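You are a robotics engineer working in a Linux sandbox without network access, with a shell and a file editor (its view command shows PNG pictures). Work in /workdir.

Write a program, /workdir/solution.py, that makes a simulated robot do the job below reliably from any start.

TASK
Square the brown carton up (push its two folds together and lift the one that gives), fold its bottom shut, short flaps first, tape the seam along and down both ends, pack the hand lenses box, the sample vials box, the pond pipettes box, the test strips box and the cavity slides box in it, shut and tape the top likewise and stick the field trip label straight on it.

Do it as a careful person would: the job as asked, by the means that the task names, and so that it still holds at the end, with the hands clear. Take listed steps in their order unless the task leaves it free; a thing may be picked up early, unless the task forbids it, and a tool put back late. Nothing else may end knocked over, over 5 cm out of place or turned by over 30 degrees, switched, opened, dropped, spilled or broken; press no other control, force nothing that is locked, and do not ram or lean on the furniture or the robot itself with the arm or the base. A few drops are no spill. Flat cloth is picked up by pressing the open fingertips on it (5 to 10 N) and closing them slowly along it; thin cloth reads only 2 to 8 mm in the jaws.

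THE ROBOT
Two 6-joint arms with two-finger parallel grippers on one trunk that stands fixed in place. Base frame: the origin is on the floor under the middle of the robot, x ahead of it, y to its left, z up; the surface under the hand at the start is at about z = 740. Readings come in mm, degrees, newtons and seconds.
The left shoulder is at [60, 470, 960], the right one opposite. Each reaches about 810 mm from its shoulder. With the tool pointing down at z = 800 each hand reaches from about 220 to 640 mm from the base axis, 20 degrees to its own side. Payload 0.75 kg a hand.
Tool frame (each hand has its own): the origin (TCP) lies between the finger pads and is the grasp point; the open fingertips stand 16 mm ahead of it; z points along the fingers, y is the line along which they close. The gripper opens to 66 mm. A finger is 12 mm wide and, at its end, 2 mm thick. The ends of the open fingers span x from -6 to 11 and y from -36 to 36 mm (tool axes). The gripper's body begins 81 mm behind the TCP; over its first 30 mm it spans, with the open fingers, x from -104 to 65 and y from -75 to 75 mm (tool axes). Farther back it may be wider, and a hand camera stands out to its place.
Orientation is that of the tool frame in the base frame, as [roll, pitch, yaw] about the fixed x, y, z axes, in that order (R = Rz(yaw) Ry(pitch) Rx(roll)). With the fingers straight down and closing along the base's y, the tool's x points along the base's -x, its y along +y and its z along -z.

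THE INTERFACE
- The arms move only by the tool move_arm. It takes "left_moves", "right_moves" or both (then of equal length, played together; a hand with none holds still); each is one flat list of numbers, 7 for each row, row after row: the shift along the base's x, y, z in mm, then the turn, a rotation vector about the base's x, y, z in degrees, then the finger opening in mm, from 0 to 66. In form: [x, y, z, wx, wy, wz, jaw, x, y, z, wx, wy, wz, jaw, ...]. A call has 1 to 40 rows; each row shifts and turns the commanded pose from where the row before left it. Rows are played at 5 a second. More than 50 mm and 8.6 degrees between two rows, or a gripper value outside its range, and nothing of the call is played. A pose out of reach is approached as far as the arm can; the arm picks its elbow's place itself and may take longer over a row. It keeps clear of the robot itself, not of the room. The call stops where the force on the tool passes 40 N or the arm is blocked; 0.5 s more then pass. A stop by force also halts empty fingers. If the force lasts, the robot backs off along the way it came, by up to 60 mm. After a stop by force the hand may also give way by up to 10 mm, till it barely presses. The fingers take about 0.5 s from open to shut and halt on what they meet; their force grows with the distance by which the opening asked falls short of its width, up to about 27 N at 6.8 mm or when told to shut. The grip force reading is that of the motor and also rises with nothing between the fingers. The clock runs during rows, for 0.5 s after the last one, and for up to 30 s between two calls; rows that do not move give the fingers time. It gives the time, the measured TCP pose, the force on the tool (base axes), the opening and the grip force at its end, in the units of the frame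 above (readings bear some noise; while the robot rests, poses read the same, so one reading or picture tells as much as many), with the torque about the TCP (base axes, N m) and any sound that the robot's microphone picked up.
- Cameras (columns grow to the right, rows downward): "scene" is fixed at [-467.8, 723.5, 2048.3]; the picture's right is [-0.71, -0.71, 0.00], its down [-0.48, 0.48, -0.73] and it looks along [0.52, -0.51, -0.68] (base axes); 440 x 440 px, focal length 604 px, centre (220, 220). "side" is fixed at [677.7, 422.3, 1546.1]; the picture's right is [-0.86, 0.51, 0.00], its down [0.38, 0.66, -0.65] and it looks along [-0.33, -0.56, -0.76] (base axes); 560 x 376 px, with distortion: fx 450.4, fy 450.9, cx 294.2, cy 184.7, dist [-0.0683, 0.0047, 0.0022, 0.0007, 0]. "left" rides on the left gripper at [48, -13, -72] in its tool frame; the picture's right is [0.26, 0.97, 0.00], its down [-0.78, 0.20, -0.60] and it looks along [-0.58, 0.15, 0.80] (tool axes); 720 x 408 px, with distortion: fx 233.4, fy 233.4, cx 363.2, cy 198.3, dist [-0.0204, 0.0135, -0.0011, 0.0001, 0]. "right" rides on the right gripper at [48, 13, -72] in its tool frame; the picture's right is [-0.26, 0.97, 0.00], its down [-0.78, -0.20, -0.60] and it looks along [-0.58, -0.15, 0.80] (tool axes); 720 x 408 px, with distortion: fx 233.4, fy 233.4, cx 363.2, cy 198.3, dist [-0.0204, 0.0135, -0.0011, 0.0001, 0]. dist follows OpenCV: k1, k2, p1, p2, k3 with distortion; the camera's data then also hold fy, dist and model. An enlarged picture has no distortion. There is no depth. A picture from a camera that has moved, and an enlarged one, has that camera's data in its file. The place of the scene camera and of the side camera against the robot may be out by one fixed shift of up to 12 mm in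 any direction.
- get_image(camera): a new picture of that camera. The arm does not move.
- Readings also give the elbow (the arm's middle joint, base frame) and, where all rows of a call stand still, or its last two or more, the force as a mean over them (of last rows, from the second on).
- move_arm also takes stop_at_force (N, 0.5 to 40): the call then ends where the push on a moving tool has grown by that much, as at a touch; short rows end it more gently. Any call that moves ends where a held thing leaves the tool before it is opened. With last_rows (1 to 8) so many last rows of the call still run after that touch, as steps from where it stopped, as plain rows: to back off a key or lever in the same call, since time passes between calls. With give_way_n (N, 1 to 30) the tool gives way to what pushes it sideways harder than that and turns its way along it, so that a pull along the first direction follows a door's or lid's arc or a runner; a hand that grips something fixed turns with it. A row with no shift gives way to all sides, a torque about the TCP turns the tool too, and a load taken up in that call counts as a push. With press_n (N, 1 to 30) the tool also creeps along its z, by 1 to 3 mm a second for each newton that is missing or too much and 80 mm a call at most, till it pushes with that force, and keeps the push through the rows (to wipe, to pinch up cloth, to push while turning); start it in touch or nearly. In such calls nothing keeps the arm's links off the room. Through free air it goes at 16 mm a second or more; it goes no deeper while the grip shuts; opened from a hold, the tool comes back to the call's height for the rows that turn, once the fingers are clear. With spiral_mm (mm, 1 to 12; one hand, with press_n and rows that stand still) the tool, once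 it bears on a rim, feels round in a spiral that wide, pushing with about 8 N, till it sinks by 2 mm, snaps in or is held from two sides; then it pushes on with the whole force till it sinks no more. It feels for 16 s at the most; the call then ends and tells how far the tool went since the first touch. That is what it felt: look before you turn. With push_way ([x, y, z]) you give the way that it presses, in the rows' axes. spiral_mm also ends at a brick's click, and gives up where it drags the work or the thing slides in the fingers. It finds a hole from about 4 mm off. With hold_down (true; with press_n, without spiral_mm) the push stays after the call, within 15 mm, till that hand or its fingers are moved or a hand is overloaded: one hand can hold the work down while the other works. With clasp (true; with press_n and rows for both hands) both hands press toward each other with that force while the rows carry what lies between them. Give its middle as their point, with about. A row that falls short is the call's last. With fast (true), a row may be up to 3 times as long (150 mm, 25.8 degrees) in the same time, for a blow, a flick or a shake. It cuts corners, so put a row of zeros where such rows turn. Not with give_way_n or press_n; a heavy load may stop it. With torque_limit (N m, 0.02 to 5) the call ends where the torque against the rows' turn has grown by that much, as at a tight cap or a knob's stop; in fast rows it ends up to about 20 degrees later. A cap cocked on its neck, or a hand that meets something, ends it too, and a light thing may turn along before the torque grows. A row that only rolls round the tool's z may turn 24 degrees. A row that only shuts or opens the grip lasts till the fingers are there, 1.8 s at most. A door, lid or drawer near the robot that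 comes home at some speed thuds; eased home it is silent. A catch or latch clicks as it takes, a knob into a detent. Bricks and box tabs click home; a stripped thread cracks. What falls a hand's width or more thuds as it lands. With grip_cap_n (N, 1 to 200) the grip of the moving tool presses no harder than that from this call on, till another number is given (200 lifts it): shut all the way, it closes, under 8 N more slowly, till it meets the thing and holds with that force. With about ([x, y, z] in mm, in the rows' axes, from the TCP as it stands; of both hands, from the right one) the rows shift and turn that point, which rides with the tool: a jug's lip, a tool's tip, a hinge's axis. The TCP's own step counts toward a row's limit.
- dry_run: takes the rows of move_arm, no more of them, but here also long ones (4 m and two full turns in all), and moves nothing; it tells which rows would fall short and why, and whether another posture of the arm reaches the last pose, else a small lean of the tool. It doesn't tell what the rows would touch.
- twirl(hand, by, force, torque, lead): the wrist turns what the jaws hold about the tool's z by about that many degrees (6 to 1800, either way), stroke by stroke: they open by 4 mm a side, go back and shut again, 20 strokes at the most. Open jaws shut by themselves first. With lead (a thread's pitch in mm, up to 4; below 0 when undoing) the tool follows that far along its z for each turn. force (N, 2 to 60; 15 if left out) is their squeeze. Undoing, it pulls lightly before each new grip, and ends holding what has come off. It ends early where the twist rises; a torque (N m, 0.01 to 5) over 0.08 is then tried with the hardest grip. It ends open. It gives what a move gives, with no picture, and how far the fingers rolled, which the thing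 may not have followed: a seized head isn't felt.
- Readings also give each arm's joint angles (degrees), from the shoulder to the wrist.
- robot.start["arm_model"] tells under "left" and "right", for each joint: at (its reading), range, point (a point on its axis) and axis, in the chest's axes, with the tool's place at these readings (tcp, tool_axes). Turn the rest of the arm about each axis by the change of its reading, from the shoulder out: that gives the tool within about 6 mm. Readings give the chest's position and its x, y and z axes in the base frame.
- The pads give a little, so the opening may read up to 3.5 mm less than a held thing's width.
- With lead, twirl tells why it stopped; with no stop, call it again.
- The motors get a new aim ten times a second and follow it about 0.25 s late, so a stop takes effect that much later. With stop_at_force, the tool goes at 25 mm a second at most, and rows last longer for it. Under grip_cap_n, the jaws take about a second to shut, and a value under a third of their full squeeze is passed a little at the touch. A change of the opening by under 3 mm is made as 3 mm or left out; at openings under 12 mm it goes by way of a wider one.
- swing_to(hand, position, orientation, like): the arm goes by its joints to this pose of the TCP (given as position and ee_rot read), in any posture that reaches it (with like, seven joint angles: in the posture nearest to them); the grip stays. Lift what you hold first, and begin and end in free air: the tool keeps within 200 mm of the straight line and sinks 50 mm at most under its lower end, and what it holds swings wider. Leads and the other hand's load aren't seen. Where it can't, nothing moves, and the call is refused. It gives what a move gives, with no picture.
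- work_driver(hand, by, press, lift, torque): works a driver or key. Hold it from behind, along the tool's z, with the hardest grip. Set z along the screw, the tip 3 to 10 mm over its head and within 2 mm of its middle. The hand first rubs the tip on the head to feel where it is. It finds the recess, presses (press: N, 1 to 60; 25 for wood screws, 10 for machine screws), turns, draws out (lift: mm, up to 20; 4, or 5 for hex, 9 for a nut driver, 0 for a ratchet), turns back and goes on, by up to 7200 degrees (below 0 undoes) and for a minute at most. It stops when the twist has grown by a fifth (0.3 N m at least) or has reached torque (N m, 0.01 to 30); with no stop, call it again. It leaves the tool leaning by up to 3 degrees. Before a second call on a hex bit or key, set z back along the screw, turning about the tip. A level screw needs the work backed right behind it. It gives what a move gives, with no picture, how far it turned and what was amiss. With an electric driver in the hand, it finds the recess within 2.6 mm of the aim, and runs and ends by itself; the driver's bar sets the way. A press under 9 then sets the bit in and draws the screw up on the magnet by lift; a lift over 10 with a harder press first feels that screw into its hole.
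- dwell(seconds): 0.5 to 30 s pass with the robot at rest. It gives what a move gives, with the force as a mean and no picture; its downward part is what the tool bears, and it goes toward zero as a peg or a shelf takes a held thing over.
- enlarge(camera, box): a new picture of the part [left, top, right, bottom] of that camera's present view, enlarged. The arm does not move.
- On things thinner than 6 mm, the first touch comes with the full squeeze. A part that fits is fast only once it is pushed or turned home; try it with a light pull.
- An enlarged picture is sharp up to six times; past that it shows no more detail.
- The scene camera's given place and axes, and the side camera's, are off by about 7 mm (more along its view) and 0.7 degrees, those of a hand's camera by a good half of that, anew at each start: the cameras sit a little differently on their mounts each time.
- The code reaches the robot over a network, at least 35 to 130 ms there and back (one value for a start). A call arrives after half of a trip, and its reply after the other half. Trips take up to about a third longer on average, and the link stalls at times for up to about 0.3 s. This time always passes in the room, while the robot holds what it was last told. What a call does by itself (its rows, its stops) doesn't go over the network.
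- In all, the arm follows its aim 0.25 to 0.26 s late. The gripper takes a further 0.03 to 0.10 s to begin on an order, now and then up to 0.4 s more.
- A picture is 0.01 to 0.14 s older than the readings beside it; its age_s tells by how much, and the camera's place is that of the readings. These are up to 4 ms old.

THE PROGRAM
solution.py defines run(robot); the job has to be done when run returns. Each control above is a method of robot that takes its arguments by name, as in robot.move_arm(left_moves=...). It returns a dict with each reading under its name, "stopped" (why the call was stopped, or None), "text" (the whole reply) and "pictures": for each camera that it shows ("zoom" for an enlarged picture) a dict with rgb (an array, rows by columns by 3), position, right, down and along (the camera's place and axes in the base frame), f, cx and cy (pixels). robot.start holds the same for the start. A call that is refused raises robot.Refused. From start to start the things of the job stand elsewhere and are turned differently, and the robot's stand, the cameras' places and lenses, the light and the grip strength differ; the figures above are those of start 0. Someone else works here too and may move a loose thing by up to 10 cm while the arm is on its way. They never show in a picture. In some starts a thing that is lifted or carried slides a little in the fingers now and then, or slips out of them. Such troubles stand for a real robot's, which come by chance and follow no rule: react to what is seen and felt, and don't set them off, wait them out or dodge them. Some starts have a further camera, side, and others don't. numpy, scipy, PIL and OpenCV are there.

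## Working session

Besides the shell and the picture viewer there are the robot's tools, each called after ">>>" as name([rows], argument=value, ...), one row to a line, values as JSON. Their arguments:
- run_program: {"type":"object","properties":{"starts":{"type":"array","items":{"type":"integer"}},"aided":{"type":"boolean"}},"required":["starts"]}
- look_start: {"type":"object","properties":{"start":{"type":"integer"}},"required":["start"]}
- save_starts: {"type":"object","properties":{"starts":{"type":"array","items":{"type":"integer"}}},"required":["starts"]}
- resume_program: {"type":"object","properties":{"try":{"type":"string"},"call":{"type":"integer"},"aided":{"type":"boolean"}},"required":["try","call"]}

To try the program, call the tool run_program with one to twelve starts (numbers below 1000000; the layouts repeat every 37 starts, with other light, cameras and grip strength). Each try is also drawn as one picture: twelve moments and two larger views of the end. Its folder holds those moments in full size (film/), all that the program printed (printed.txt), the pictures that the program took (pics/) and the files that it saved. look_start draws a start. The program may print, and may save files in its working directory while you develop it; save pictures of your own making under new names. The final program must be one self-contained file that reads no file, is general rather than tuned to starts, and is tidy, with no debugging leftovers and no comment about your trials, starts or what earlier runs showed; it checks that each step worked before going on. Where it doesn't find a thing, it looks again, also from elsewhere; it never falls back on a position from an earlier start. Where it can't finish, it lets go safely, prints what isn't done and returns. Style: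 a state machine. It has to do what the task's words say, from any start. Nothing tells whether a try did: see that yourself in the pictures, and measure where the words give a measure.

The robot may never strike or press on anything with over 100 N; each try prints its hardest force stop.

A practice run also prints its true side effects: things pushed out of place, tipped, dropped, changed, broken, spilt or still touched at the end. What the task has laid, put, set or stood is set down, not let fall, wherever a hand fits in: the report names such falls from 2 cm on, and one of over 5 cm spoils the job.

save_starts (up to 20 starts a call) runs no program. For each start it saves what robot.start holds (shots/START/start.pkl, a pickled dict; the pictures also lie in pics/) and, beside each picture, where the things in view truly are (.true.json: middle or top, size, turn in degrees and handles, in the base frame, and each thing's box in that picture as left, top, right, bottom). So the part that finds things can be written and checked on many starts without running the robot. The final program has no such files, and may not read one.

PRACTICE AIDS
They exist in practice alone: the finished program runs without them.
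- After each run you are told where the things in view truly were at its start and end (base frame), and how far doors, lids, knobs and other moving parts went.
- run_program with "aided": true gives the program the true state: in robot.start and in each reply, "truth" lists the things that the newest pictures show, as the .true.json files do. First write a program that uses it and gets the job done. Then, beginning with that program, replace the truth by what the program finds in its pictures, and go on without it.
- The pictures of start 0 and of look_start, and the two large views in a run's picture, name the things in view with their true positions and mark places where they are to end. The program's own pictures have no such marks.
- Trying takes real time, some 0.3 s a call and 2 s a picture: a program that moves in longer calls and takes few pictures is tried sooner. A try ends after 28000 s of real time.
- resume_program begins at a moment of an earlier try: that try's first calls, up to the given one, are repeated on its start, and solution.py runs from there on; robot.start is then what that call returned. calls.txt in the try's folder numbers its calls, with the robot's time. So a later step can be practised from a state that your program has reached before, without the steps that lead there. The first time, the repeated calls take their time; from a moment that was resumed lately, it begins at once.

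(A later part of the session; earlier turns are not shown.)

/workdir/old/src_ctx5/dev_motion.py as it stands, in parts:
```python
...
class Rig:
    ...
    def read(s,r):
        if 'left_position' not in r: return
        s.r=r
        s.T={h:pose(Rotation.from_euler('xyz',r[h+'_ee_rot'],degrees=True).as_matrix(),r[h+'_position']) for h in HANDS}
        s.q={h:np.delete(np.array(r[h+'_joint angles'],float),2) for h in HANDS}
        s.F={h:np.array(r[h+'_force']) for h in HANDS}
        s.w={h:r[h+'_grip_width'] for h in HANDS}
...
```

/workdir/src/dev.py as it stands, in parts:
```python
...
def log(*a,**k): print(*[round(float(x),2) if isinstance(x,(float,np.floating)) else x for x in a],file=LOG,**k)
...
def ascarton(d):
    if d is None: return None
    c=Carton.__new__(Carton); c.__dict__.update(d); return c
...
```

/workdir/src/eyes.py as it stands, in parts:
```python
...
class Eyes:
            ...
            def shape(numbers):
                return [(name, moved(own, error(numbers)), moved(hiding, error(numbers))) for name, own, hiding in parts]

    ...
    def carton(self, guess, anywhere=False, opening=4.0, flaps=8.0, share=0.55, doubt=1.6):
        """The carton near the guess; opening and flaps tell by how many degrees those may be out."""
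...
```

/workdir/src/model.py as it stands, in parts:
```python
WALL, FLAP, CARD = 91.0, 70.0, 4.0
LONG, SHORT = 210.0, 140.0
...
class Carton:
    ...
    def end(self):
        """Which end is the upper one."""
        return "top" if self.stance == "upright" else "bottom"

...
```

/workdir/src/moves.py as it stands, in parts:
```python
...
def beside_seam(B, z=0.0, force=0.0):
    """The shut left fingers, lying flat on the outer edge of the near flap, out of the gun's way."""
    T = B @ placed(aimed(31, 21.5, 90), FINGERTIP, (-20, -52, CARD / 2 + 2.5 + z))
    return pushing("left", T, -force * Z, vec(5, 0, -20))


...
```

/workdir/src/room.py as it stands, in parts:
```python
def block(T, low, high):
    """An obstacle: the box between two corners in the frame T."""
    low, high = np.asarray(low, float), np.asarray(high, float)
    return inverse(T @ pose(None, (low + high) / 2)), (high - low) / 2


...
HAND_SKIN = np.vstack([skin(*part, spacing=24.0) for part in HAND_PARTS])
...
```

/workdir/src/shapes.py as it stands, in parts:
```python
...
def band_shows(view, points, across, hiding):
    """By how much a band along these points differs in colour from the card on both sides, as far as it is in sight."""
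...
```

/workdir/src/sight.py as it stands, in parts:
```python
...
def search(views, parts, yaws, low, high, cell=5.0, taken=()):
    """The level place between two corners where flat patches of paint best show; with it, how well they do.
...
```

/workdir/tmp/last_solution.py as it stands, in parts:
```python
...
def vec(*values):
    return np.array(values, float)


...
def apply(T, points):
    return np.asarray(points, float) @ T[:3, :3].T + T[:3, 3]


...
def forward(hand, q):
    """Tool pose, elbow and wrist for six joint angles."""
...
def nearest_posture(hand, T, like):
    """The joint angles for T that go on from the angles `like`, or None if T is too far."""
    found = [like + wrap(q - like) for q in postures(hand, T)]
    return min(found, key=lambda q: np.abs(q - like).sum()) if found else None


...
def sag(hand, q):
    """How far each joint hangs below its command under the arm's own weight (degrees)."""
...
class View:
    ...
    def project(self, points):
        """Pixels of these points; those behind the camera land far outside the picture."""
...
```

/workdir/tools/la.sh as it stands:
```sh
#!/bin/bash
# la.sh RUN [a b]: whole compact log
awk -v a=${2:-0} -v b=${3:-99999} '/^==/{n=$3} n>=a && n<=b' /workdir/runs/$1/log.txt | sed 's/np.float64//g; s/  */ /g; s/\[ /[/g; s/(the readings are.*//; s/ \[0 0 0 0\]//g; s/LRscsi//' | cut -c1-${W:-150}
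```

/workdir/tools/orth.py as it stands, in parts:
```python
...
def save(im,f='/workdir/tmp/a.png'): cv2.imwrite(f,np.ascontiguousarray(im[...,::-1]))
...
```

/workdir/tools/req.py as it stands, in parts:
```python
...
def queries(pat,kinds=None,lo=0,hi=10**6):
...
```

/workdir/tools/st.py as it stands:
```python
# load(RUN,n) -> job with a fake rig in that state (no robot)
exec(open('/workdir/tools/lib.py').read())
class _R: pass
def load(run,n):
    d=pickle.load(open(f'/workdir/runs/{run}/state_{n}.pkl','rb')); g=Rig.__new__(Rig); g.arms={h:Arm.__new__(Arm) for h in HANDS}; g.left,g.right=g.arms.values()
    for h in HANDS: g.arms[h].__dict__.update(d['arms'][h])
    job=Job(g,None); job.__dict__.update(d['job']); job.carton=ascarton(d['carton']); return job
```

```bash
cd /workdir; grep -n "def beside_seam" -A8 src/moves.py; grep -n "def holding_down" -A8 src/moves.py;  grep -n "def bracing" -A8 src/moves.py; grep -n "def best_posture" -B30 -A25 src/kin.py
```

```text
86:def beside_seam(B, z=0.0, force=0.0):
87-    """The shut left fingers, lying flat on the outer edge of the near flap, out of the gun's way."""
88-    T = B @ placed(aimed(31, 21.5, 90), FINGERTIP, (-20, -52, CARD / 2 + 2.5 + z))
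89-    return pushing("left", T, -force * Z, vec(5, 0, -20))
90-
91-
92-def bracing(B, off=0.0, z=0.0, force=0.0):
93-    """The shut left fingers against the middle of the left wall."""
94-    T = B @ placed(aimed(0, 22), FINGERTIP, (-LONG / 2 - CARD - off, 0, z - 36))
79:def holding_down(B, w, z=0.0, force=(0, 0, 0)):
80-    """The shut left fingers, lying flat on the shut flaps, across the seam as squarely as the arm can."""
81-    poses = [B @ placed(aimed(yaw, 22.5, 90), FINGERTIP, (-2, w, CARD / 2 + 2.5 + z)) for yaw in range(70, 63, -1)]
82-    T = next((T for T in poses if best_posture("left", [T])[1] > 8), poses[-1])
83-    return pushing("left", T, B[:3, :3] @ force, vec(5, 0, -25))
84-
85-
86-def beside_seam(B, z=0.0, force=0.0):
87-    """The shut left fingers, lying flat on the outer edge of the near flap, out of the gun's way."""
92:def bracing(B, off=0.0, z=0.0, force=0.0):
93-    """The shut left fingers against the middle of the left wall."""
94-    T = B @ placed(aimed(0, 22), FINGERTIP, (-LONG / 2 - CARD - off, 0, z - 36))
95-    return pushing("left", T, B[:3, :3] @ X * force)
96-
97-
98-def gun_in_hand(swing, pitch=0.0, twist=0.0, along=0.0, across=0.0):
99-    """The gun's pose in the tool frame: with a swing of -90 as it is picked up, with none along the fingers."""
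100-    axes = frame(-Z, x=-X) @ rot(Z, pitch) @ rot(X, twist)
124-    """Tool axes that head `yaw` and dip below level; with no roll the hand camera is underneath."""
125-    return frame(heading(yaw, dip), x=-heading(yaw, dip - 90)) @ rot(Z, roll)
126-
127-
128-def placed(axes, point, at):
129-    """The pose with these axes that has its own `point` at the place `at`."""
130-    return pose(axes, np.asarray(at, float) - axes @ np.asarray(point, float))
131-
132-
133-def yaw_of(T):
134-    return np.degrees(np.arctan2(T[1, 0], T[0, 0]))
135-
136-
137-def bearing(hand, point):
138-    """The heading from a shoulder to a point."""
139-    x, y = point[:2] - SHOULDER[hand][:2]
140-    return np.degrees(np.arctan2(y, x))
141-
142-
143-def follow(hand, poses, q):
144-    """Joint angles through a list of poses, going on from q; None if one is too far."""
145-    track = []
146-    for T in poses:
147-        q = nearest_posture(hand, T, q)
148-        if q is None:
149-            return None
150-        track.append(q)
151-    return track
152-
153-
154:def best_posture(hand, poses):
155-    """The joint angles for the first of these poses, and the degrees that the joints keep to spare through all."""
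156-    fine = poses[:1] + [blend(A, B, t) for A, B in zip(poses, poses[1:]) for t in (0.5, 1.0)]
157-    found = postures(hand, poses[0])
158-    track = follow(hand, fine, found[0]) if found else None
159-    return (found[0], min(map(joint_margin, track))) if track else (None, -np.inf)
160-
161-
162-def sag(hand, q):
163-    """How far each joint hangs below its command under the arm's own weight (degrees)."""
164-    T, elbow, wrist = forward(hand, q)
165-    s, top = SIDE[hand], SHOULDER[hand]
166-    across, forearm = rot(Z, s * q[0])[:, 1], unit(wrist - elbow)
167-    masses = [(0.8, top + 0.7 * (elbow - top)), (0.73, elbow + 187 * forearm), (0.67, wrist + 82 * T[:3, 2])]
168-
169-    def torque(axis, point, first):
170-        return sum(axis @ np.cross(at - point, -0.00981 * mass * Z) for mass, at in masses[first:])
171-
172-    pitch = rot(forearm, s * q[3]) @ across
173-    return vec(0, 0.13 * torque(across, top, 0), 0.14 * torque(across, elbow, 1),
174-               0.7 * torque(s * forearm, wrist, 2), 0.2 * torque(pitch, wrist, 2), 0)
175-
176-
177-GIVE = vec(0.72, 0.21, 0.18, 0.7, 0.3, 1.0)
178-
179-
```

```bash
cd /workdir; cat src/kin.py | sed -n 1,122p;  W=260 tools/la.sh 145_start123 1027 1087 | grep -v "miss\|hang"
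```

```text
import numpy as np
from scipy.spatial.transform import Rotation

X, Y, Z = np.eye(3)
SIDE = {"left": -1.0, "right": 1.0}
SHOULDER = {"left": np.array([60.0, 470.0, 960.0]), "right": np.array([60.0, -470.0, 960.0])}
UPPER_ARM, FOREARM, HAND = np.array([59.55, 0.0, 300.0]), 300.0, 199.8
JOINT_LOW = np.array([-175.0, -104.0, 2.0, -175.0, -105.0, -175.0])
JOINT_HIGH = np.array([175.0, 70.0, 178.0, 175.0, 126.0, 175.0])


def vec(*values):
    return np.array(values, float)


def unit(v):
    return np.asarray(v, float) / np.linalg.norm(v)


def rot(axis, degrees):
    return from_rotvec(unit(axis) * degrees)


def rotvec(matrix):
    return np.degrees(Rotation.from_matrix(matrix).as_rotvec())


def from_rotvec(degrees):
    return cv2.Rodrigues(np.radians(np.asarray(degrees, float)))[0]


def pose(matrix=None, position=(0, 0, 0)):
    T = np.eye(4)
    if matrix is not None:
        T[:3, :3] = matrix
    T[:3, 3] = position
    return T


def apply(T, points):
    return np.asarray(points, float) @ T[:3, :3].T + T[:3, 3]


def inverse(T):
    return pose(T[:3, :3].T, -T[:3, :3].T @ T[:3, 3])


def frame(z, x=None, y=None):
    """Axes with the given z and with x (or y) as near as can be to the given one."""
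    z = unit(z)
    if x is None:
        x = np.cross(y, z)
    x = unit(x - z * np.dot(x, z))
    return np.column_stack([x, np.cross(z, x), z])


def heading(yaw, dip=0.0):
    a, d = np.radians(yaw), np.radians(dip)
    return vec(np.cos(a) * np.cos(d), np.sin(a) * np.cos(d), -np.sin(d))


def wrap(degrees, period=360.0):
    return (degrees + period / 2) % period - period / 2


def forward(hand, q):
    """Tool pose, elbow and wrist for six joint angles."""
    s = SIDE[hand]
    R = rot(Z, s * q[0]) @ rot(Y, q[1])
    elbow = SHOULDER[hand] + R @ UPPER_ARM
    R = R @ rot(Y, q[2])
    wrist = elbow + R[:, 2] * FOREARM
    R = R @ rot(Z, s * q[3]) @ rot(Y, q[4]) @ rot(Z, s * q[5])
    return pose(R, wrist + R[:, 2] * HAND), elbow, wrist


def postures(hand, T):
    """The joint angles, elbow up, that give this tool pose, whatever the joints' ranges."""
    s = SIDE[hand]
    w = T[:3, 3] - T[:3, 2] * HAND - SHOULDER[hand]
    upper, span = np.linalg.norm(UPPER_ARM), np.linalg.norm(w)
    c = (span ** 2 - upper ** 2 - FOREARM ** 2) / (2 * upper * FOREARM)
    if abs(c) >= 1:
        return []
    bend = np.arccos(c)
    offset = np.arctan2(UPPER_ARM[0], UPPER_ARM[2])
    lean = np.arctan2(np.hypot(w[0], w[1]), w[2]) - np.arctan2(FOREARM * np.sin(bend), upper + FOREARM * c)
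    q0, q1, q2 = np.degrees([np.arctan2(w[1], w[0]), lean - offset, bend + offset])
    M = (rot(Z, q0) @ rot(Y, q1 + q2)).T @ T[:3, :3]
    found = []
    for k in (1, -1):
        q4 = np.degrees(np.arctan2(k * np.hypot(M[0, 2], M[1, 2]), M[2, 2]))
        q3 = np.degrees(np.arctan2(k * M[1, 2], k * M[0, 2]))
        q5 = np.degrees(np.arctan2(k * M[2, 1], -k * M[2, 0]))
        found.append(vec(s * q0, q1, q2, s * q3, q4, s * q5))
    return found


def joint_margin(q):
    return min(np.min(q - JOINT_LOW), np.min(JOINT_HIGH - q), q[2] - 26.0, q[4] - 6.0)


def nearest_posture(hand, T, like):
    """The joint angles for T that go on from the angles `like`, or None if T is too far."""
    found = [like + wrap(q - like) for q in postures(hand, T)]
    return min(found, key=lambda q: np.abs(q - like).sum()) if found else None


def blend(A, B, t):
    turn = from_rotvec(rotvec(B[:3, :3] @ A[:3, :3].T) * t)
    return pose(turn @ A[:3, :3], A[:3, 3] * (1 - t) + B[:3, 3] * t)


def gap(A, B):
    """Distance (mm) and angle (degrees) between two poses."""
    return np.linalg.norm(B[:3, 3] - A[:3, 3]), np.linalg.norm(rotvec(B[:3, :3] @ A[:3, :3].T))


def shifted(T, by):
    return pose(T[:3, :3], T[:3, 3] + by)


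== check_flaps 1027 t1371
 C #1031  225 0.80 d0.9 up [373.5 -169. -94.2 88. ] [91 88 74 90] | err [0.6 5.7 0.4 0.5] [86 86 90 90] 
 proud 1.95
== fetch_gun 1031 t0
 red tape gun #1036  337 0.93 d1.0 [470.4 -556. 769. 8.2]
== tape_left_wall 1058 t0
 C #1067  286 0.78 d1.0 up [373.7 -170.5 -94.7 87.7] [90 90 90 90] | err [0.7 4.3 -0. 0.3] [90 89 90 90] 
1070 t1413 r p[375.4 -47.9 1029.9] e[-7.2 7.5 -5.3] F[-6. -8. -7.] w22.5 heard=rip
1073 t1417 r p[373.1 -56.2 1048.6] e[-9.4 9.5 -10.2] F[2. 5. -10.] w22.6 heard=snap, rip
1075 t1420 r p[374.1 -68.5 1076.3] e[-8. 10.3 -8. ] F[8. 19. 0.] w22.6 heard=rip
1079 t1428 r p[368.9 -110.4 1092.5] e[1.2 0.3 5.3] F[0. 0. 12.] w21.8 heard=rip
 C #1086  295 0.77 d0.9 up [374. -171.3 -95.5 86.6] [90 90 90 90] | err [1. 3.5 -0.8 -0.8] [90 90 90 90] 
 roller -93.01 3.37 13.13
== tape_seam 1086 t0
1087 t1433 l p[311.6 -131.6 843. ] e[1.6 -4.1 22.1] F[-3. 10. 15.] w0.0 left hand out of reach, approached as far as the arm can=row 17 (row 17: the arm would meet the robot's body; short by 10.0 mm and 1.0 degrees)
!! TROUBLE tape_seam 1087 a move fell short: row 17 (row 17: the arm would meet the robot's body; short by 10.0 mm and 1.0 degrees)
 PEEK 1088 Bb=90 Bt=90 Bw=93 Ft=90 Lb=90 Lt=90 Lw=87 hand[-34.6 5.2 -70. ]t0 samp[36.9 2.8 -69. ]t0 pond[2.3 -3.4 -38. ]t4 test[-47.6 -17.1 -40. ]t0 cavi[56.5 -13.5 -40. ]t0
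```

```bash
cd /workdir; cat tools/tape.py | head -30; grep -h "robot's body\|meet the" runs/*/log.txt | sed 's/.*=row/row/' | sed 's/row [0-9]*//g; s/short by.*//' | sort | uniq -c | sort -rn | head
```

```text
# tape.py RUNGLOB : unrolled tape pictures (best hand views), contrast stretched -> tmp/a.png
exec(open('/workdir/tools/req.py').read().split("if __name__")[0])
ims=[]
for run,n,kind,a,e in queries(sys.argv[1],['tape']):
    c=ascarton(a[0]); B=c.rim; end=LONG/2+CARD+.5
    ws=np.arange(-45,45.1,1.0); s_=np.arange(-end-91,end+91,1.0)
    P=np.array([[(np.clip(u,-end,end),w,CARD/2+.5-max(0,abs(u)-end)) for u in s_] for w in ws[::-1]]); Q=apply(B,P.reshape(-1,3))
    L=[v for v in e.seen if v.cam=='left'][-1]; R=[v for v in e.seen if v.cam=='right'][-1]
    im=np.where((s_<0)[None,:,None],*[sample(v.rgb,v.project(Q)).reshape(*P.shape[:2],3) for v in (L,R)]).astype(float)
    for m in (s_<-end,(s_>=-end)&(s_<0),(s_>=0)&(s_<=end),s_>end):
        k=np.median(im[[0,1,2,3,4,5,-1,-2,-3,-4,-5]][:,m],axis=(0,1)); im[:,m]=(im[:,m]/k-1)*(350 if m[0] else 200)+150
    im=np.clip(im,0,255).astype('uint8').copy(); cv2.putText(im,f'{run} {n} {c.end}',(100,12),0,.4,(0,0,0))
    for x in (91-40,len(s_)-91+40): im[-6:,x]=0
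    ims.append(im)
sheet(ims,3)
     33  (: the arm would meet the robot's body; 
     13  (: the arm would meet the other arm; 
      2 no a move fell short:  (: the arm would meet the robot's body; 
      1 left hand would fall short:  (: the arm would meet the robot's body; 
      1 !! TROUBLE tape_seam 1452 a move fell short:  (: the arm would meet the robot's body; 
      1 !! TROUBLE tape_seam 1305 a move fell short:  (: the arm would meet the robot's body; 
      1 !! TROUBLE tape_seam 1196 a move fell short:  (: the arm would meet the robot's body; 
      1 !! TROUBLE tape_seam 1094 a move fell short:  (: the arm would meet the robot's body; 
      1 !! TROUBLE tape_seam 1087 a move fell short:  (: the arm would meet the robot's body; 
      1 !! TROUBLE tape_seam 1014 a move fell short:  (: the arm would meet the robot's body; 
```

```bash
cd /workdir; grep "robot's body" runs/*/log.txt | grep -v TROUBLE | sed 's/runs.//; s/.log.txt//; s/  */ /g; s/left hand out of reach, approached as far as the arm can=//; s/the arm would meet the robot.s body;//' | cut -c1-150; grep -n "FIXTURES" -B1 -A8 src/room.py | head -60
```

```text
019_start8:33 t52 l p[ 263.3 -140.1 791.9] e[-1.1 1.5 7.7] F[ 1. -1. 3.] w0.0 r p[ 377.6 -398.7 780.1] e[-2.4 0.4 -0.3] F[ 2. -1. 3.] w40.0 row 4 (row
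019_start8:34 t53 l p[ 263.4 -139.8 790.2] e[-1. 1.8 23. ] F[-0. 2. 4.] w0.0 r p[ 376.6 -398.7 774.6] e[-3.4 0.5 11.2] F[-0. -0. 4.] w40.0 row 1 (row 
082_start24:64 t106 l p[230.4 114.4 794.4] e[ 1. -0. 3.3] F[ 2. -0. 5.] w66.0 row 2 (row 2:  short by 3.0 mm and 0.0 degrees)
082_start24:65 t107 l p[230.2 114.4 794. ] e[ 0.8 0. 24.9] F[ 2. -2. 5.] w65.7 row 1 (row 1:  short by 14.0 mm and 1.0 degrees)
083_start8:left hand would fall short: row 2 (row 2:  short by 8.0 mm and 0.0 degrees; no clear posture reaches the last pose from here; it does with 
085_start8:412 t706 l p[206.2 7.5 876.5] e[-4.7 53.8 0.4] F[-2. 6. 3.] w44.5 row 2 (row 2:  short by 12.0 mm and 0.0 degrees)
085_start8:415 t709 l p[207.3 4.1 875.2] e[-83.4 50. 30.5] F[-2. 7. 4.] w0.0 row 1 (row 1:  short by 5.0 mm and 1.0 degrees)
086_start8:463 t777 l p[ 313.9 -146.9 844.4] e[ 3.3 -11.8 40.5] F[-1. -2. 18.] w0.0 row 1 (row 1:  short by 13.0 mm and 1.0 degrees)
086_start8:475 t787 l p[ 313.5 -147.3 844.2] e[ 60.5 -41.3 20.2] F[ 1. -8. 18.] w0.0 row 1 (row 1:  short by 4.0 mm and 1.0 degrees)
087_start8:472 t787 l p[ 253.8 -112. 861.9] e[ 0.9 -6. 37.8] F[ 1. -8. -7.] w0.0 row 14 (row 14:  short by 18.0 mm and 1.0 degrees)
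087_start8:493 t813 l p[ 254.3 -110.9 865.1] e[ 5. 2.6 -41.6] F[ 1. -3. -4.] w0.0 row 1 (row 1:  short by 28.0 mm and 1.0 degrees)
098_start16:147 t226 r p[ 183.9 -361.1 954.7] e[ 0.7 -0.6 1.1] F[0. 0. 6.] w66.0 right hand out of reach, approached as far as the arm can=row 14 (row
098_start3:440 t545 r p[ 246.5 -265.8 889.4] e[0.7 3.3 7.4] F[ 5. -2. 4.] w56.2 right hand out of reach, approached as far as the arm can=row 25 (row 
098_start3:442 t546 r p[ 246.5 -265.8 889.4] e[ 14.3 47. -19.6] F[4. 0. 3.] w56.2 right hand out of reach, approached as far as the arm can=row 1 (row
098_start3:443 t547 r p[ 245.5 -265.8 890.6] e[ -1. 0. -68.8] F[ 4. 2. -11.] w56.2 right hand out of reach, approached as far as the arm can=row 1 (ro
098_start3:464 t572 r p[ 243.3 -263.7 892.7] e[-2.5 5.3 10.7] F[4. 2. 4.] w56.2 right hand out of reach, approached as far as the arm can=row 26 (row 
098_start3:466 t573 r p[ 243.2 -263.7 892.7] e[ 12.9 47.5 -18.8] F[3. 0. 4.] w56.2 right hand out of reach, approached as far as the arm can=row 1 (ro
098_start3:488 t600 r p[ 251.3 -266.1 886.3] e[5.1 2.9 4.3] F[ 5. -1. 4.] w56.2 right hand out of reach, approached as far as the arm can=row 26 (row 
098_start3:490 t601 r p[ 250.9 -266.2 886.3] e[ 15.2 46.4 -19.7] F[ 4. 2. -2.] w56.2 right hand out of reach, approached as far as the arm can=row 1 (
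098_start3:512 t627 r p[ 248.9 -265.4 889.5] e[2.8 3.5 7.5] F[3. 0. 2.] w56.2 right hand out of reach, approached as far as the arm can=row 26 (row 26
098_start3:514 t628 r p[ 248.4 -265.4 889.5] e[ 14.5 46.8 -19.4] F[6. 3. 3.] w56.2 right hand out of reach, approached as far as the arm can=row 1 (ro
098_start3:536 t655 r p[ 246.9 -265.7 888.7] e[0.9 3.3 6.6] F[ 6. -1. 4.] w56.2 right hand out of reach, approached as far as the arm can=row 26 (row 
116_start2:1014 t1530 l p[ 288. -109.2 847.1] e[ 2.1 -3.8 23.9] F[-6. 14. 21.] w0.0 row 18 (row 18:  short by 3.0 mm and 0.0 degrees)
116_start2:1094 t1644 l p[ 284.3 -108.5 847. ] e[ 0.7 -5.8 23.6] F[-5. 14. 22.] w0.0 row 18 (row 18:  short by 4.0 mm and 0.0 degrees)
116_start2:1102 t1660 l p[ 284.9 -109.8 847.1] e[ 0.1 0. -40. ] F[-4. 11. 20.] w0.0 row 1 (row 1:  short by 3.0 mm and 0.0 degrees)
129_start6:441 t614 r p[ 316.7 -519.1 966.9] e[ 31.8 -20. 119.5] F[ 1. -4. 1.] w21.8 right hand out of reach, approached as far as the arm can=row 8 (
129_start6:no a move fell short: row 8 (row 8:  short by 7.0 mm and 6.0 degrees)
133_start6:394 t587 r p[ 339.1 -556.7 869.6] e[-2.2 2.2 20.6] F[-2. -1. 4.] w21.8 right hand out of reach, approached as far as the arm can=row 6 (row
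133_start6:395 t588 r p[ 339.2 -556.7 869.7] e[-2. 2.2 20.7] F[-0. 1. 4.] w21.8 right hand out of reach, approached as far as the arm can=row 1 (row 1
133_start6:no a move fell short: row 1 (row 1:  short by 11.0 mm and 0.0 degrees)
144_start86:1054 t1477 l p[ 307.5 -129.9 843.1] e[ 1.6 -4.4 22. ] F[-4. 6. 13.] w0.0 row 17 (row 17:  short by 8.0 mm and 0.0 degrees)
144_start92:800 t1159 l p[247.8 21.3 885.1] e[-1.4 -3.6 2.4] F[ 2. -3. 4.] w44.0 row 25 (row 25:  short by 7.0 mm and 3.0 degrees)
145_start123:1087 t1433 l p[ 311.6 -131.6 843. ] e[ 1.6 -4.1 22.1] F[-3. 10. 15.] w0.0 row 17 (row 17:  short by 10.0 mm and 1.0 degrees)
145_start123:1196 t1566 l p[ 310.3 -132.4 842.2] e[-0. -4.4 21.3] F[-2. 6. 14.] w0.0 row 17 (row 17:  short by 10.0 mm and 1.0 degrees)
145_start123:1305 t1700 l p[ 311.8 -132.8 841.8] e[ 1.3 -3.7 21. ] F[-3. 7. 14.] w0.0 row 17 (row 17:  short by 10.0 mm and 1.0 degrees)
145_start123:1452 t1887 l p[ 311.1 -109.1 842.4] e[ 0.2 -4.7 20.1] F[-1. 5. 12.] w0.0 row 16 (row 16:  short by 12.0 mm and 1.0 degrees)
29-HAND_SKIN = np.vstack([skin(*part, spacing=24.0) for part in HAND_PARTS])
30:FIXTURES = [block(np.eye(4), (-500, -1200, 0), (1200, 1200, TABLE)),
31-            block(np.eye(4), (-300, -700, 0), (183, 700, 842))]
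32-
33-
34-def hand_skin(jaw):
35-    """Points on a hand, in its tool frame."""
36-    depth = np.array([0.0, 12.0, 25.0, 45.0, 70.0])
37-    fingers = [(x, side * y, TIP - d) for d in depth for side in (-1, 1)
38-               for x in (-0.38 * d, 10 + 0.3 * d) for y in (jaw / 2, jaw / 2 + 1 + min(0.44 * d, 27))]
```

```bash
cd /workdir; cat > tmp/r3.py <<'EOF'
exec(open('/workdir/tools/st.py').read())
import glob,re
np.set_printoptions(precision=1,suppress=True,linewidth=200)
for f in sorted(glob.glob('/workdir/runs/14*/log.txt')):
    run=f.split('/')[-2]; L=open(f).read()
    for m in re.finditer(r'== tape_seam (\d+).*\n(.*)',L):
        j=load(run,m[1]); B=j.carton.rim; a=j.rig.left
        T=beside_seam(B,0,11); q=nearest_posture('left',T,a.goal_joints); s=q-a.offsets-sag('left',q)
        P,e,w=forward('left',s)
        pts=apply(P,HAND_SKIN); low=pts[pts[:,2]<842]
        sh=re.search(r'body; short by ([\d.]+)',m[2])
        if j.carton.end=='top' or sh: print(run[4:],j.carton.end[:3],'c',vec(j.carton.x,j.carton.y,j.carton.yaw),'q',s,'tcp',P[:3,3],'minx',round(low[:,0].min()),'wr',w,sh[1] if sh else '')
EOF
python3 tmp/r3.py; sed -n 1,33p src/room.py
```

```text
start106 top c [ 364.5 -147.8  -91.5] q [  69.6   43.    95.6 -158.    29.2   72.8] tcp [ 313.5 -107.5  842.3] minx 221 wr [215.6  51.4 913.6] 
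start107 top c [ 354.2 -143.3  -90.1] q [  69.8   41.8   96.9 -146.5   28.9   71.9] tcp [323.7 -91.9 840.2] minx 217 wr [213.   54.8 918.5] 
start108 top c [ 365.7 -144.6  -90.5] q [  71.9   43.    95.7 -158.6   28.    70.9] tcp [ 287.5 -116.3  837.9] minx 201 wr [198.4  46.  913. ] 
start110 top c [ 335.1 -147.2  -92.7] q [  72.5   41.8   98.3 -154.9   28.7   78.8] tcp [ 284.5 -105.3  835.5] minx 186 wr [191.7  53.3 914. ] 
start75 top c [ 355.3 -148.8  -91.2] q [  71.6   43.2   95.6 -156.1   27.7   72. ] tcp [ 294.  -112.8  835.5] minx 203 wr [201.2  46.5 912.4] 
start78 top c [ 356.5 -145.8  -93.1] q [  69.9   42.5   97.7 -163.2   28.8   75.9] tcp [ 299.7 -103.9  834.5] minx 158 wr [210.7  58.2 910.2] 
start78 top c [ 361.6 -147.2  -95.5] q [  68.1   42.6   97.6 -171.4   28.1   81.7] tcp [ 305.7 -102.9  834.4] minx 165 wr [223.8  62.8 910.2] 
start78 top c [ 362.2 -150.1  -95.4] q [  68.2   42.9   96.8 -171.    27.7   81.3] tcp [ 306.3 -105.9  834.3] minx 166 wr [224.3  59.9 910.1] 
start80 top c [ 355.1 -150.7  -92.5] q [  70.7   43.3   95.7 -160.4   28.5   75.1] tcp [ 297.6 -113.2  837.7] minx 208 wr [207.1  49.  911.1] 
start84 top c [ 357.5 -138.9  -89.8] q [  70.8   41.4   97.9 -151.5   28.9   70. ] tcp [306.4 -97.6 841.2] minx 209 wr [204.2  55.8 918.4] 
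start84 top c [ 363.  -143.3  -91.8] q [  69.3   41.7   97.1 -157.9   27.6   74.2] tcp [313.  -99.9 841.4] minx 219 wr [216.3  57.1 918.3] 
start86 top c [ 371.3 -166.7  -93.2] q [  72.6   46.4   89.6 -170.4   25.    76.1] tcp [ 268.5 -148.2  835.6] minx 126 wr [199.6  24.7 908.1] 8.0
start89 top c [ 364.6 -144.1  -91.5] q [  70.6   42.5   96.5 -161.5   29.3   77.8] tcp [ 297.8 -111.4  843.3] minx 207 wr [207.4  52.  914.3] 
start91 top c [ 352.3 -149.6  -91.4] q [  72.6   43.2   95.6 -156.8   25.4   73.3] tcp [ 278.6 -115.8  828.3] minx 189 wr [193.2  44.1 912.2] 
start92 top c [ 361.8 -145.7  -94. ] q [  70.7   43.1   96.6 -169.5   26.6   81.7] tcp [ 281.8 -114.5  830.1] minx 200 wr [206.1  52.5 909.6] 
start111 top c [ 350.2 -151.3  -95.1] q [  68.6   42.2   97.5 -163.6   27.2   83.5] tcp [310.5 -99.6 834.8] minx 215 wr [220.2  60.4 913.5] 
start113 top c [ 367.4 -151.1  -91.4] q [  70.7   43.8   94.7 -160.4   27.    72.4] tcp [ 297.2 -115.8  833.7] minx 156 wr [208.4  45.9 910.5] 
start114 top c [ 364.4 -151.6  -93.1] q [  69.3   43.3   95.5 -159.9   26.2   78.9] tcp [ 309.7 -106.3  831.6] minx 214 wr [217.7  51.9 911.7] 
start116 top c [ 349.5 -145.2  -91.6] q [  73.3   42.6   96.8 -158.6   29.7   70.5] tcp [ 274.2 -118.6  841.3] minx 191 wr [187.1  46.4 912.9] 
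start118 top c [ 367.  -149.8  -91.5] q [  70.9   43.9   94.4 -159.2   24.8   77.7] tcp [ 293.7 -115.4  827.9] minx 201 wr [207.1  44.2 911.2] 
start123 top c [ 374.  -171.3  -95.5] q [  71.2   46.6   88.9 -178.4   23.9   81.7] tcp [ 273.1 -149.3  835.5] minx 133 wr [211.1  25.8 908.9] 10.0
start123 top c [ 374.1 -172.2  -95.8] q [  71.1   46.7   88.8 -179.6   23.8   82.6] tcp [ 273.3 -149.7  835.3] minx 134 wr [212.5  25.8 908.9] 10.0
start123 top c [ 374.2 -173.3  -95.9] q [  71.    46.8   88.4 -179.8   23.6   82.7] tcp [ 273.5 -150.8  835.2] minx 134 wr [212.9  24.8 908.9] 10.0
start123 top c [ 375.8 -146.7  -94.2] q [  70.5   43.8   95.  -178.2   27.3   82. ] tcp [ 274.  -127.   836.1] minx 140 wr [209.3  47.3 909.4] 12.0


def block(T, low, high):
    """An obstacle: the box between two corners in the frame T."""
    low, high = np.asarray(low, float), np.asarray(high, float)
    return inverse(T @ pose(None, (low + high) / 2)), (high - low) / 2


def skin(low, high, spacing=30.0):
    """Points on the faces of a box."""
    axes = [np.linspace(a, b, int(np.ceil((b - a) / spacing)) + 1) for a, b in zip(low, high)]
    points = np.array(list(itertools.product(*axes)))
    return points[(np.isclose(points, low) | np.isclose(points, high)).any(1)]


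def distances(points, blocks):
    """The distance from each obstacle (rows) to each point; below zero inside one."""
    into, half = map(np.array, zip(*blocks))
    d = np.abs(into[:, :3, :3] @ points.T + into[:, :3, 3:]) - half[..., None]
    return np.sqrt((np.maximum(d, 0) ** 2).sum(1)) + np.minimum(d.max(1), 0)


def clearance(points, blocks):
    return distances(points, blocks).min()


HAND_PARTS = [((-35, -70, -105), (35, 70, -72)), ((35, -30, -85), (65, 30, -58)),
              ((-110, -25, -135), (-55, 25, -92)), ((-35, -35, -230), (35, 35, -105))]
HAND_SKIN = np.vstack([skin(*part, spacing=24.0) for part in HAND_PARTS])
FIXTURES = [block(np.eye(4), (-500, -1200, 0), (1200, 1200, TABLE)),
            block(np.eye(4), (-300, -700, 0), (183, 700, 842))]
```

```bash
cd /workdir; python3 tools/tape.py '145_*'; cat > tmp/r4.py <<'EOF'
exec(open('/workdir/tools/req.py').read().split("if __name__")[0])
ims=[]
for run,n,kind,a,e in queries('145_start123',['tape']):
    c=ascarton(a[0]); B=c.rim; end, top = LONG / 2 + CARD + 0.5, CARD / 2 + 0.5
    solid=[block(B,(1.5-end,-SHORT/2-3,-WALL),(end-1.5,SHORT/2+3,top-1))]
    steps=np.linspace(-1,1,5)[:,None]
    print(n,c.x,c.y,c.yaw)
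    for v in e.seen:
        print(v.cam,*['%2d'%(100*band_shows(v,apply(B,vec(u,0,top)+8*steps*X),B[:3,1],solid)) for u in range(-90,91,10)])
        if n<400:
            im=v.rgb.astype('uint8').copy()
            for u in range(-90,91,10):
                for p in v.project(apply(B,[vec(u,w,top) for w in (-40,0,40)])): cv2.circle(im,tuple(int(x) for x in p),1,(0,255,0),-1)
            ims.append(cv2.resize(im,(600,int(600*im.shape[0]/im.shape[1]))))
H=max(i.shape[0] for i in ims); ims=[np.pad(i,((0,H-i.shape[0]),(0,0),(0,0))) for i in ims]
while len(ims)%3: ims.append(ims[0]*0)
from PIL import Image
Image.fromarray(np.vstack([np.hstack(ims[i:i+3]) for i in range(0,len(ims),3)])).save('/workdir/tmp/b.png')
EOF
python3 tmp/r4.py
```

```text
336 363.7056749161679 -158.7480744989772 -88.7436300859091
left  0  0 26 27 28 27 28 29 29 30 30 31 32 32 31 31 30  0  0
scene  0  0  0  0  0  0  0  0  0  0  0  0  0  0  0  0  0  0  0
side  0  0  0  0  0  0  0  0  0  0  0  0  0  0  0  0  0  0  0
left  0  0  0 37 39 37 36 34 33 31 30 30 30 30 28 27 25  0  0
right 21 38 45 47 48 48 49 50 52 53 55 53 50 51  0  0  0  0  0
scene  0  0  0  0  0  0  0  0  0  0  0  0  0  0  0  0  0  0  0
side  0  0  0  0  0  0  0  0  0  0  0  0  0  0  0  0  0  0  0
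481 359.9133906419265 -153.39594826821417 -85.07509117023916
left  0  0  0  0  0 25 26 27 27 27 28 30 31 32 32 33 32  0  0
scene  0  0  0  0  0  0  0  0  0  0  0  0  0  0  0  0  0  0  0
side  0  0  0  0  0  0  0  0  0  0  0  0  0  0  0  0  0  0  0
left  0  0  0  0  0 35 36 36 34 32 31 30 29 29 27 26 25  0  0
right 30 38 43 45 46 47 45 42 43 44  0  0  0  0  0  0  0  0  0
scene  0  0  0  0  0  0  0  0  0  0 60 63 67  0  0  0  0  0  0
side  0  0  0  0  0  0  0  0  0 62 75 75 67  0  0  0  0  0  0
626 349.77640423493955 -154.6030113414454 -80.82651837754025
left  0  0  0  0  0  0  0 25 25 26 27 28 29 30 31 31 31  0  0
scene  0  0  0  0  0  0  0  0  0  0  0  0  0  0  0  0  0  0  0
side  0  0  0  0  0  0  0  0  0  0  0  0  0  0  0  0  0  0  0
left  0  0  0  0  0  0  0 37 39 37 36 36 35 35 33 31 30  0  0
right 26 30 34  0  0  0  0  0  0  0  0  0  0  0  0  0  0 40 40
scene  0  0  0  0 66 75 74 74 74 73 73 73 74 65  0  0  0  0  0
side  0  0  0 64 68 76 75 75 75 75 74 74 73 66  0  0  0  0  0
```

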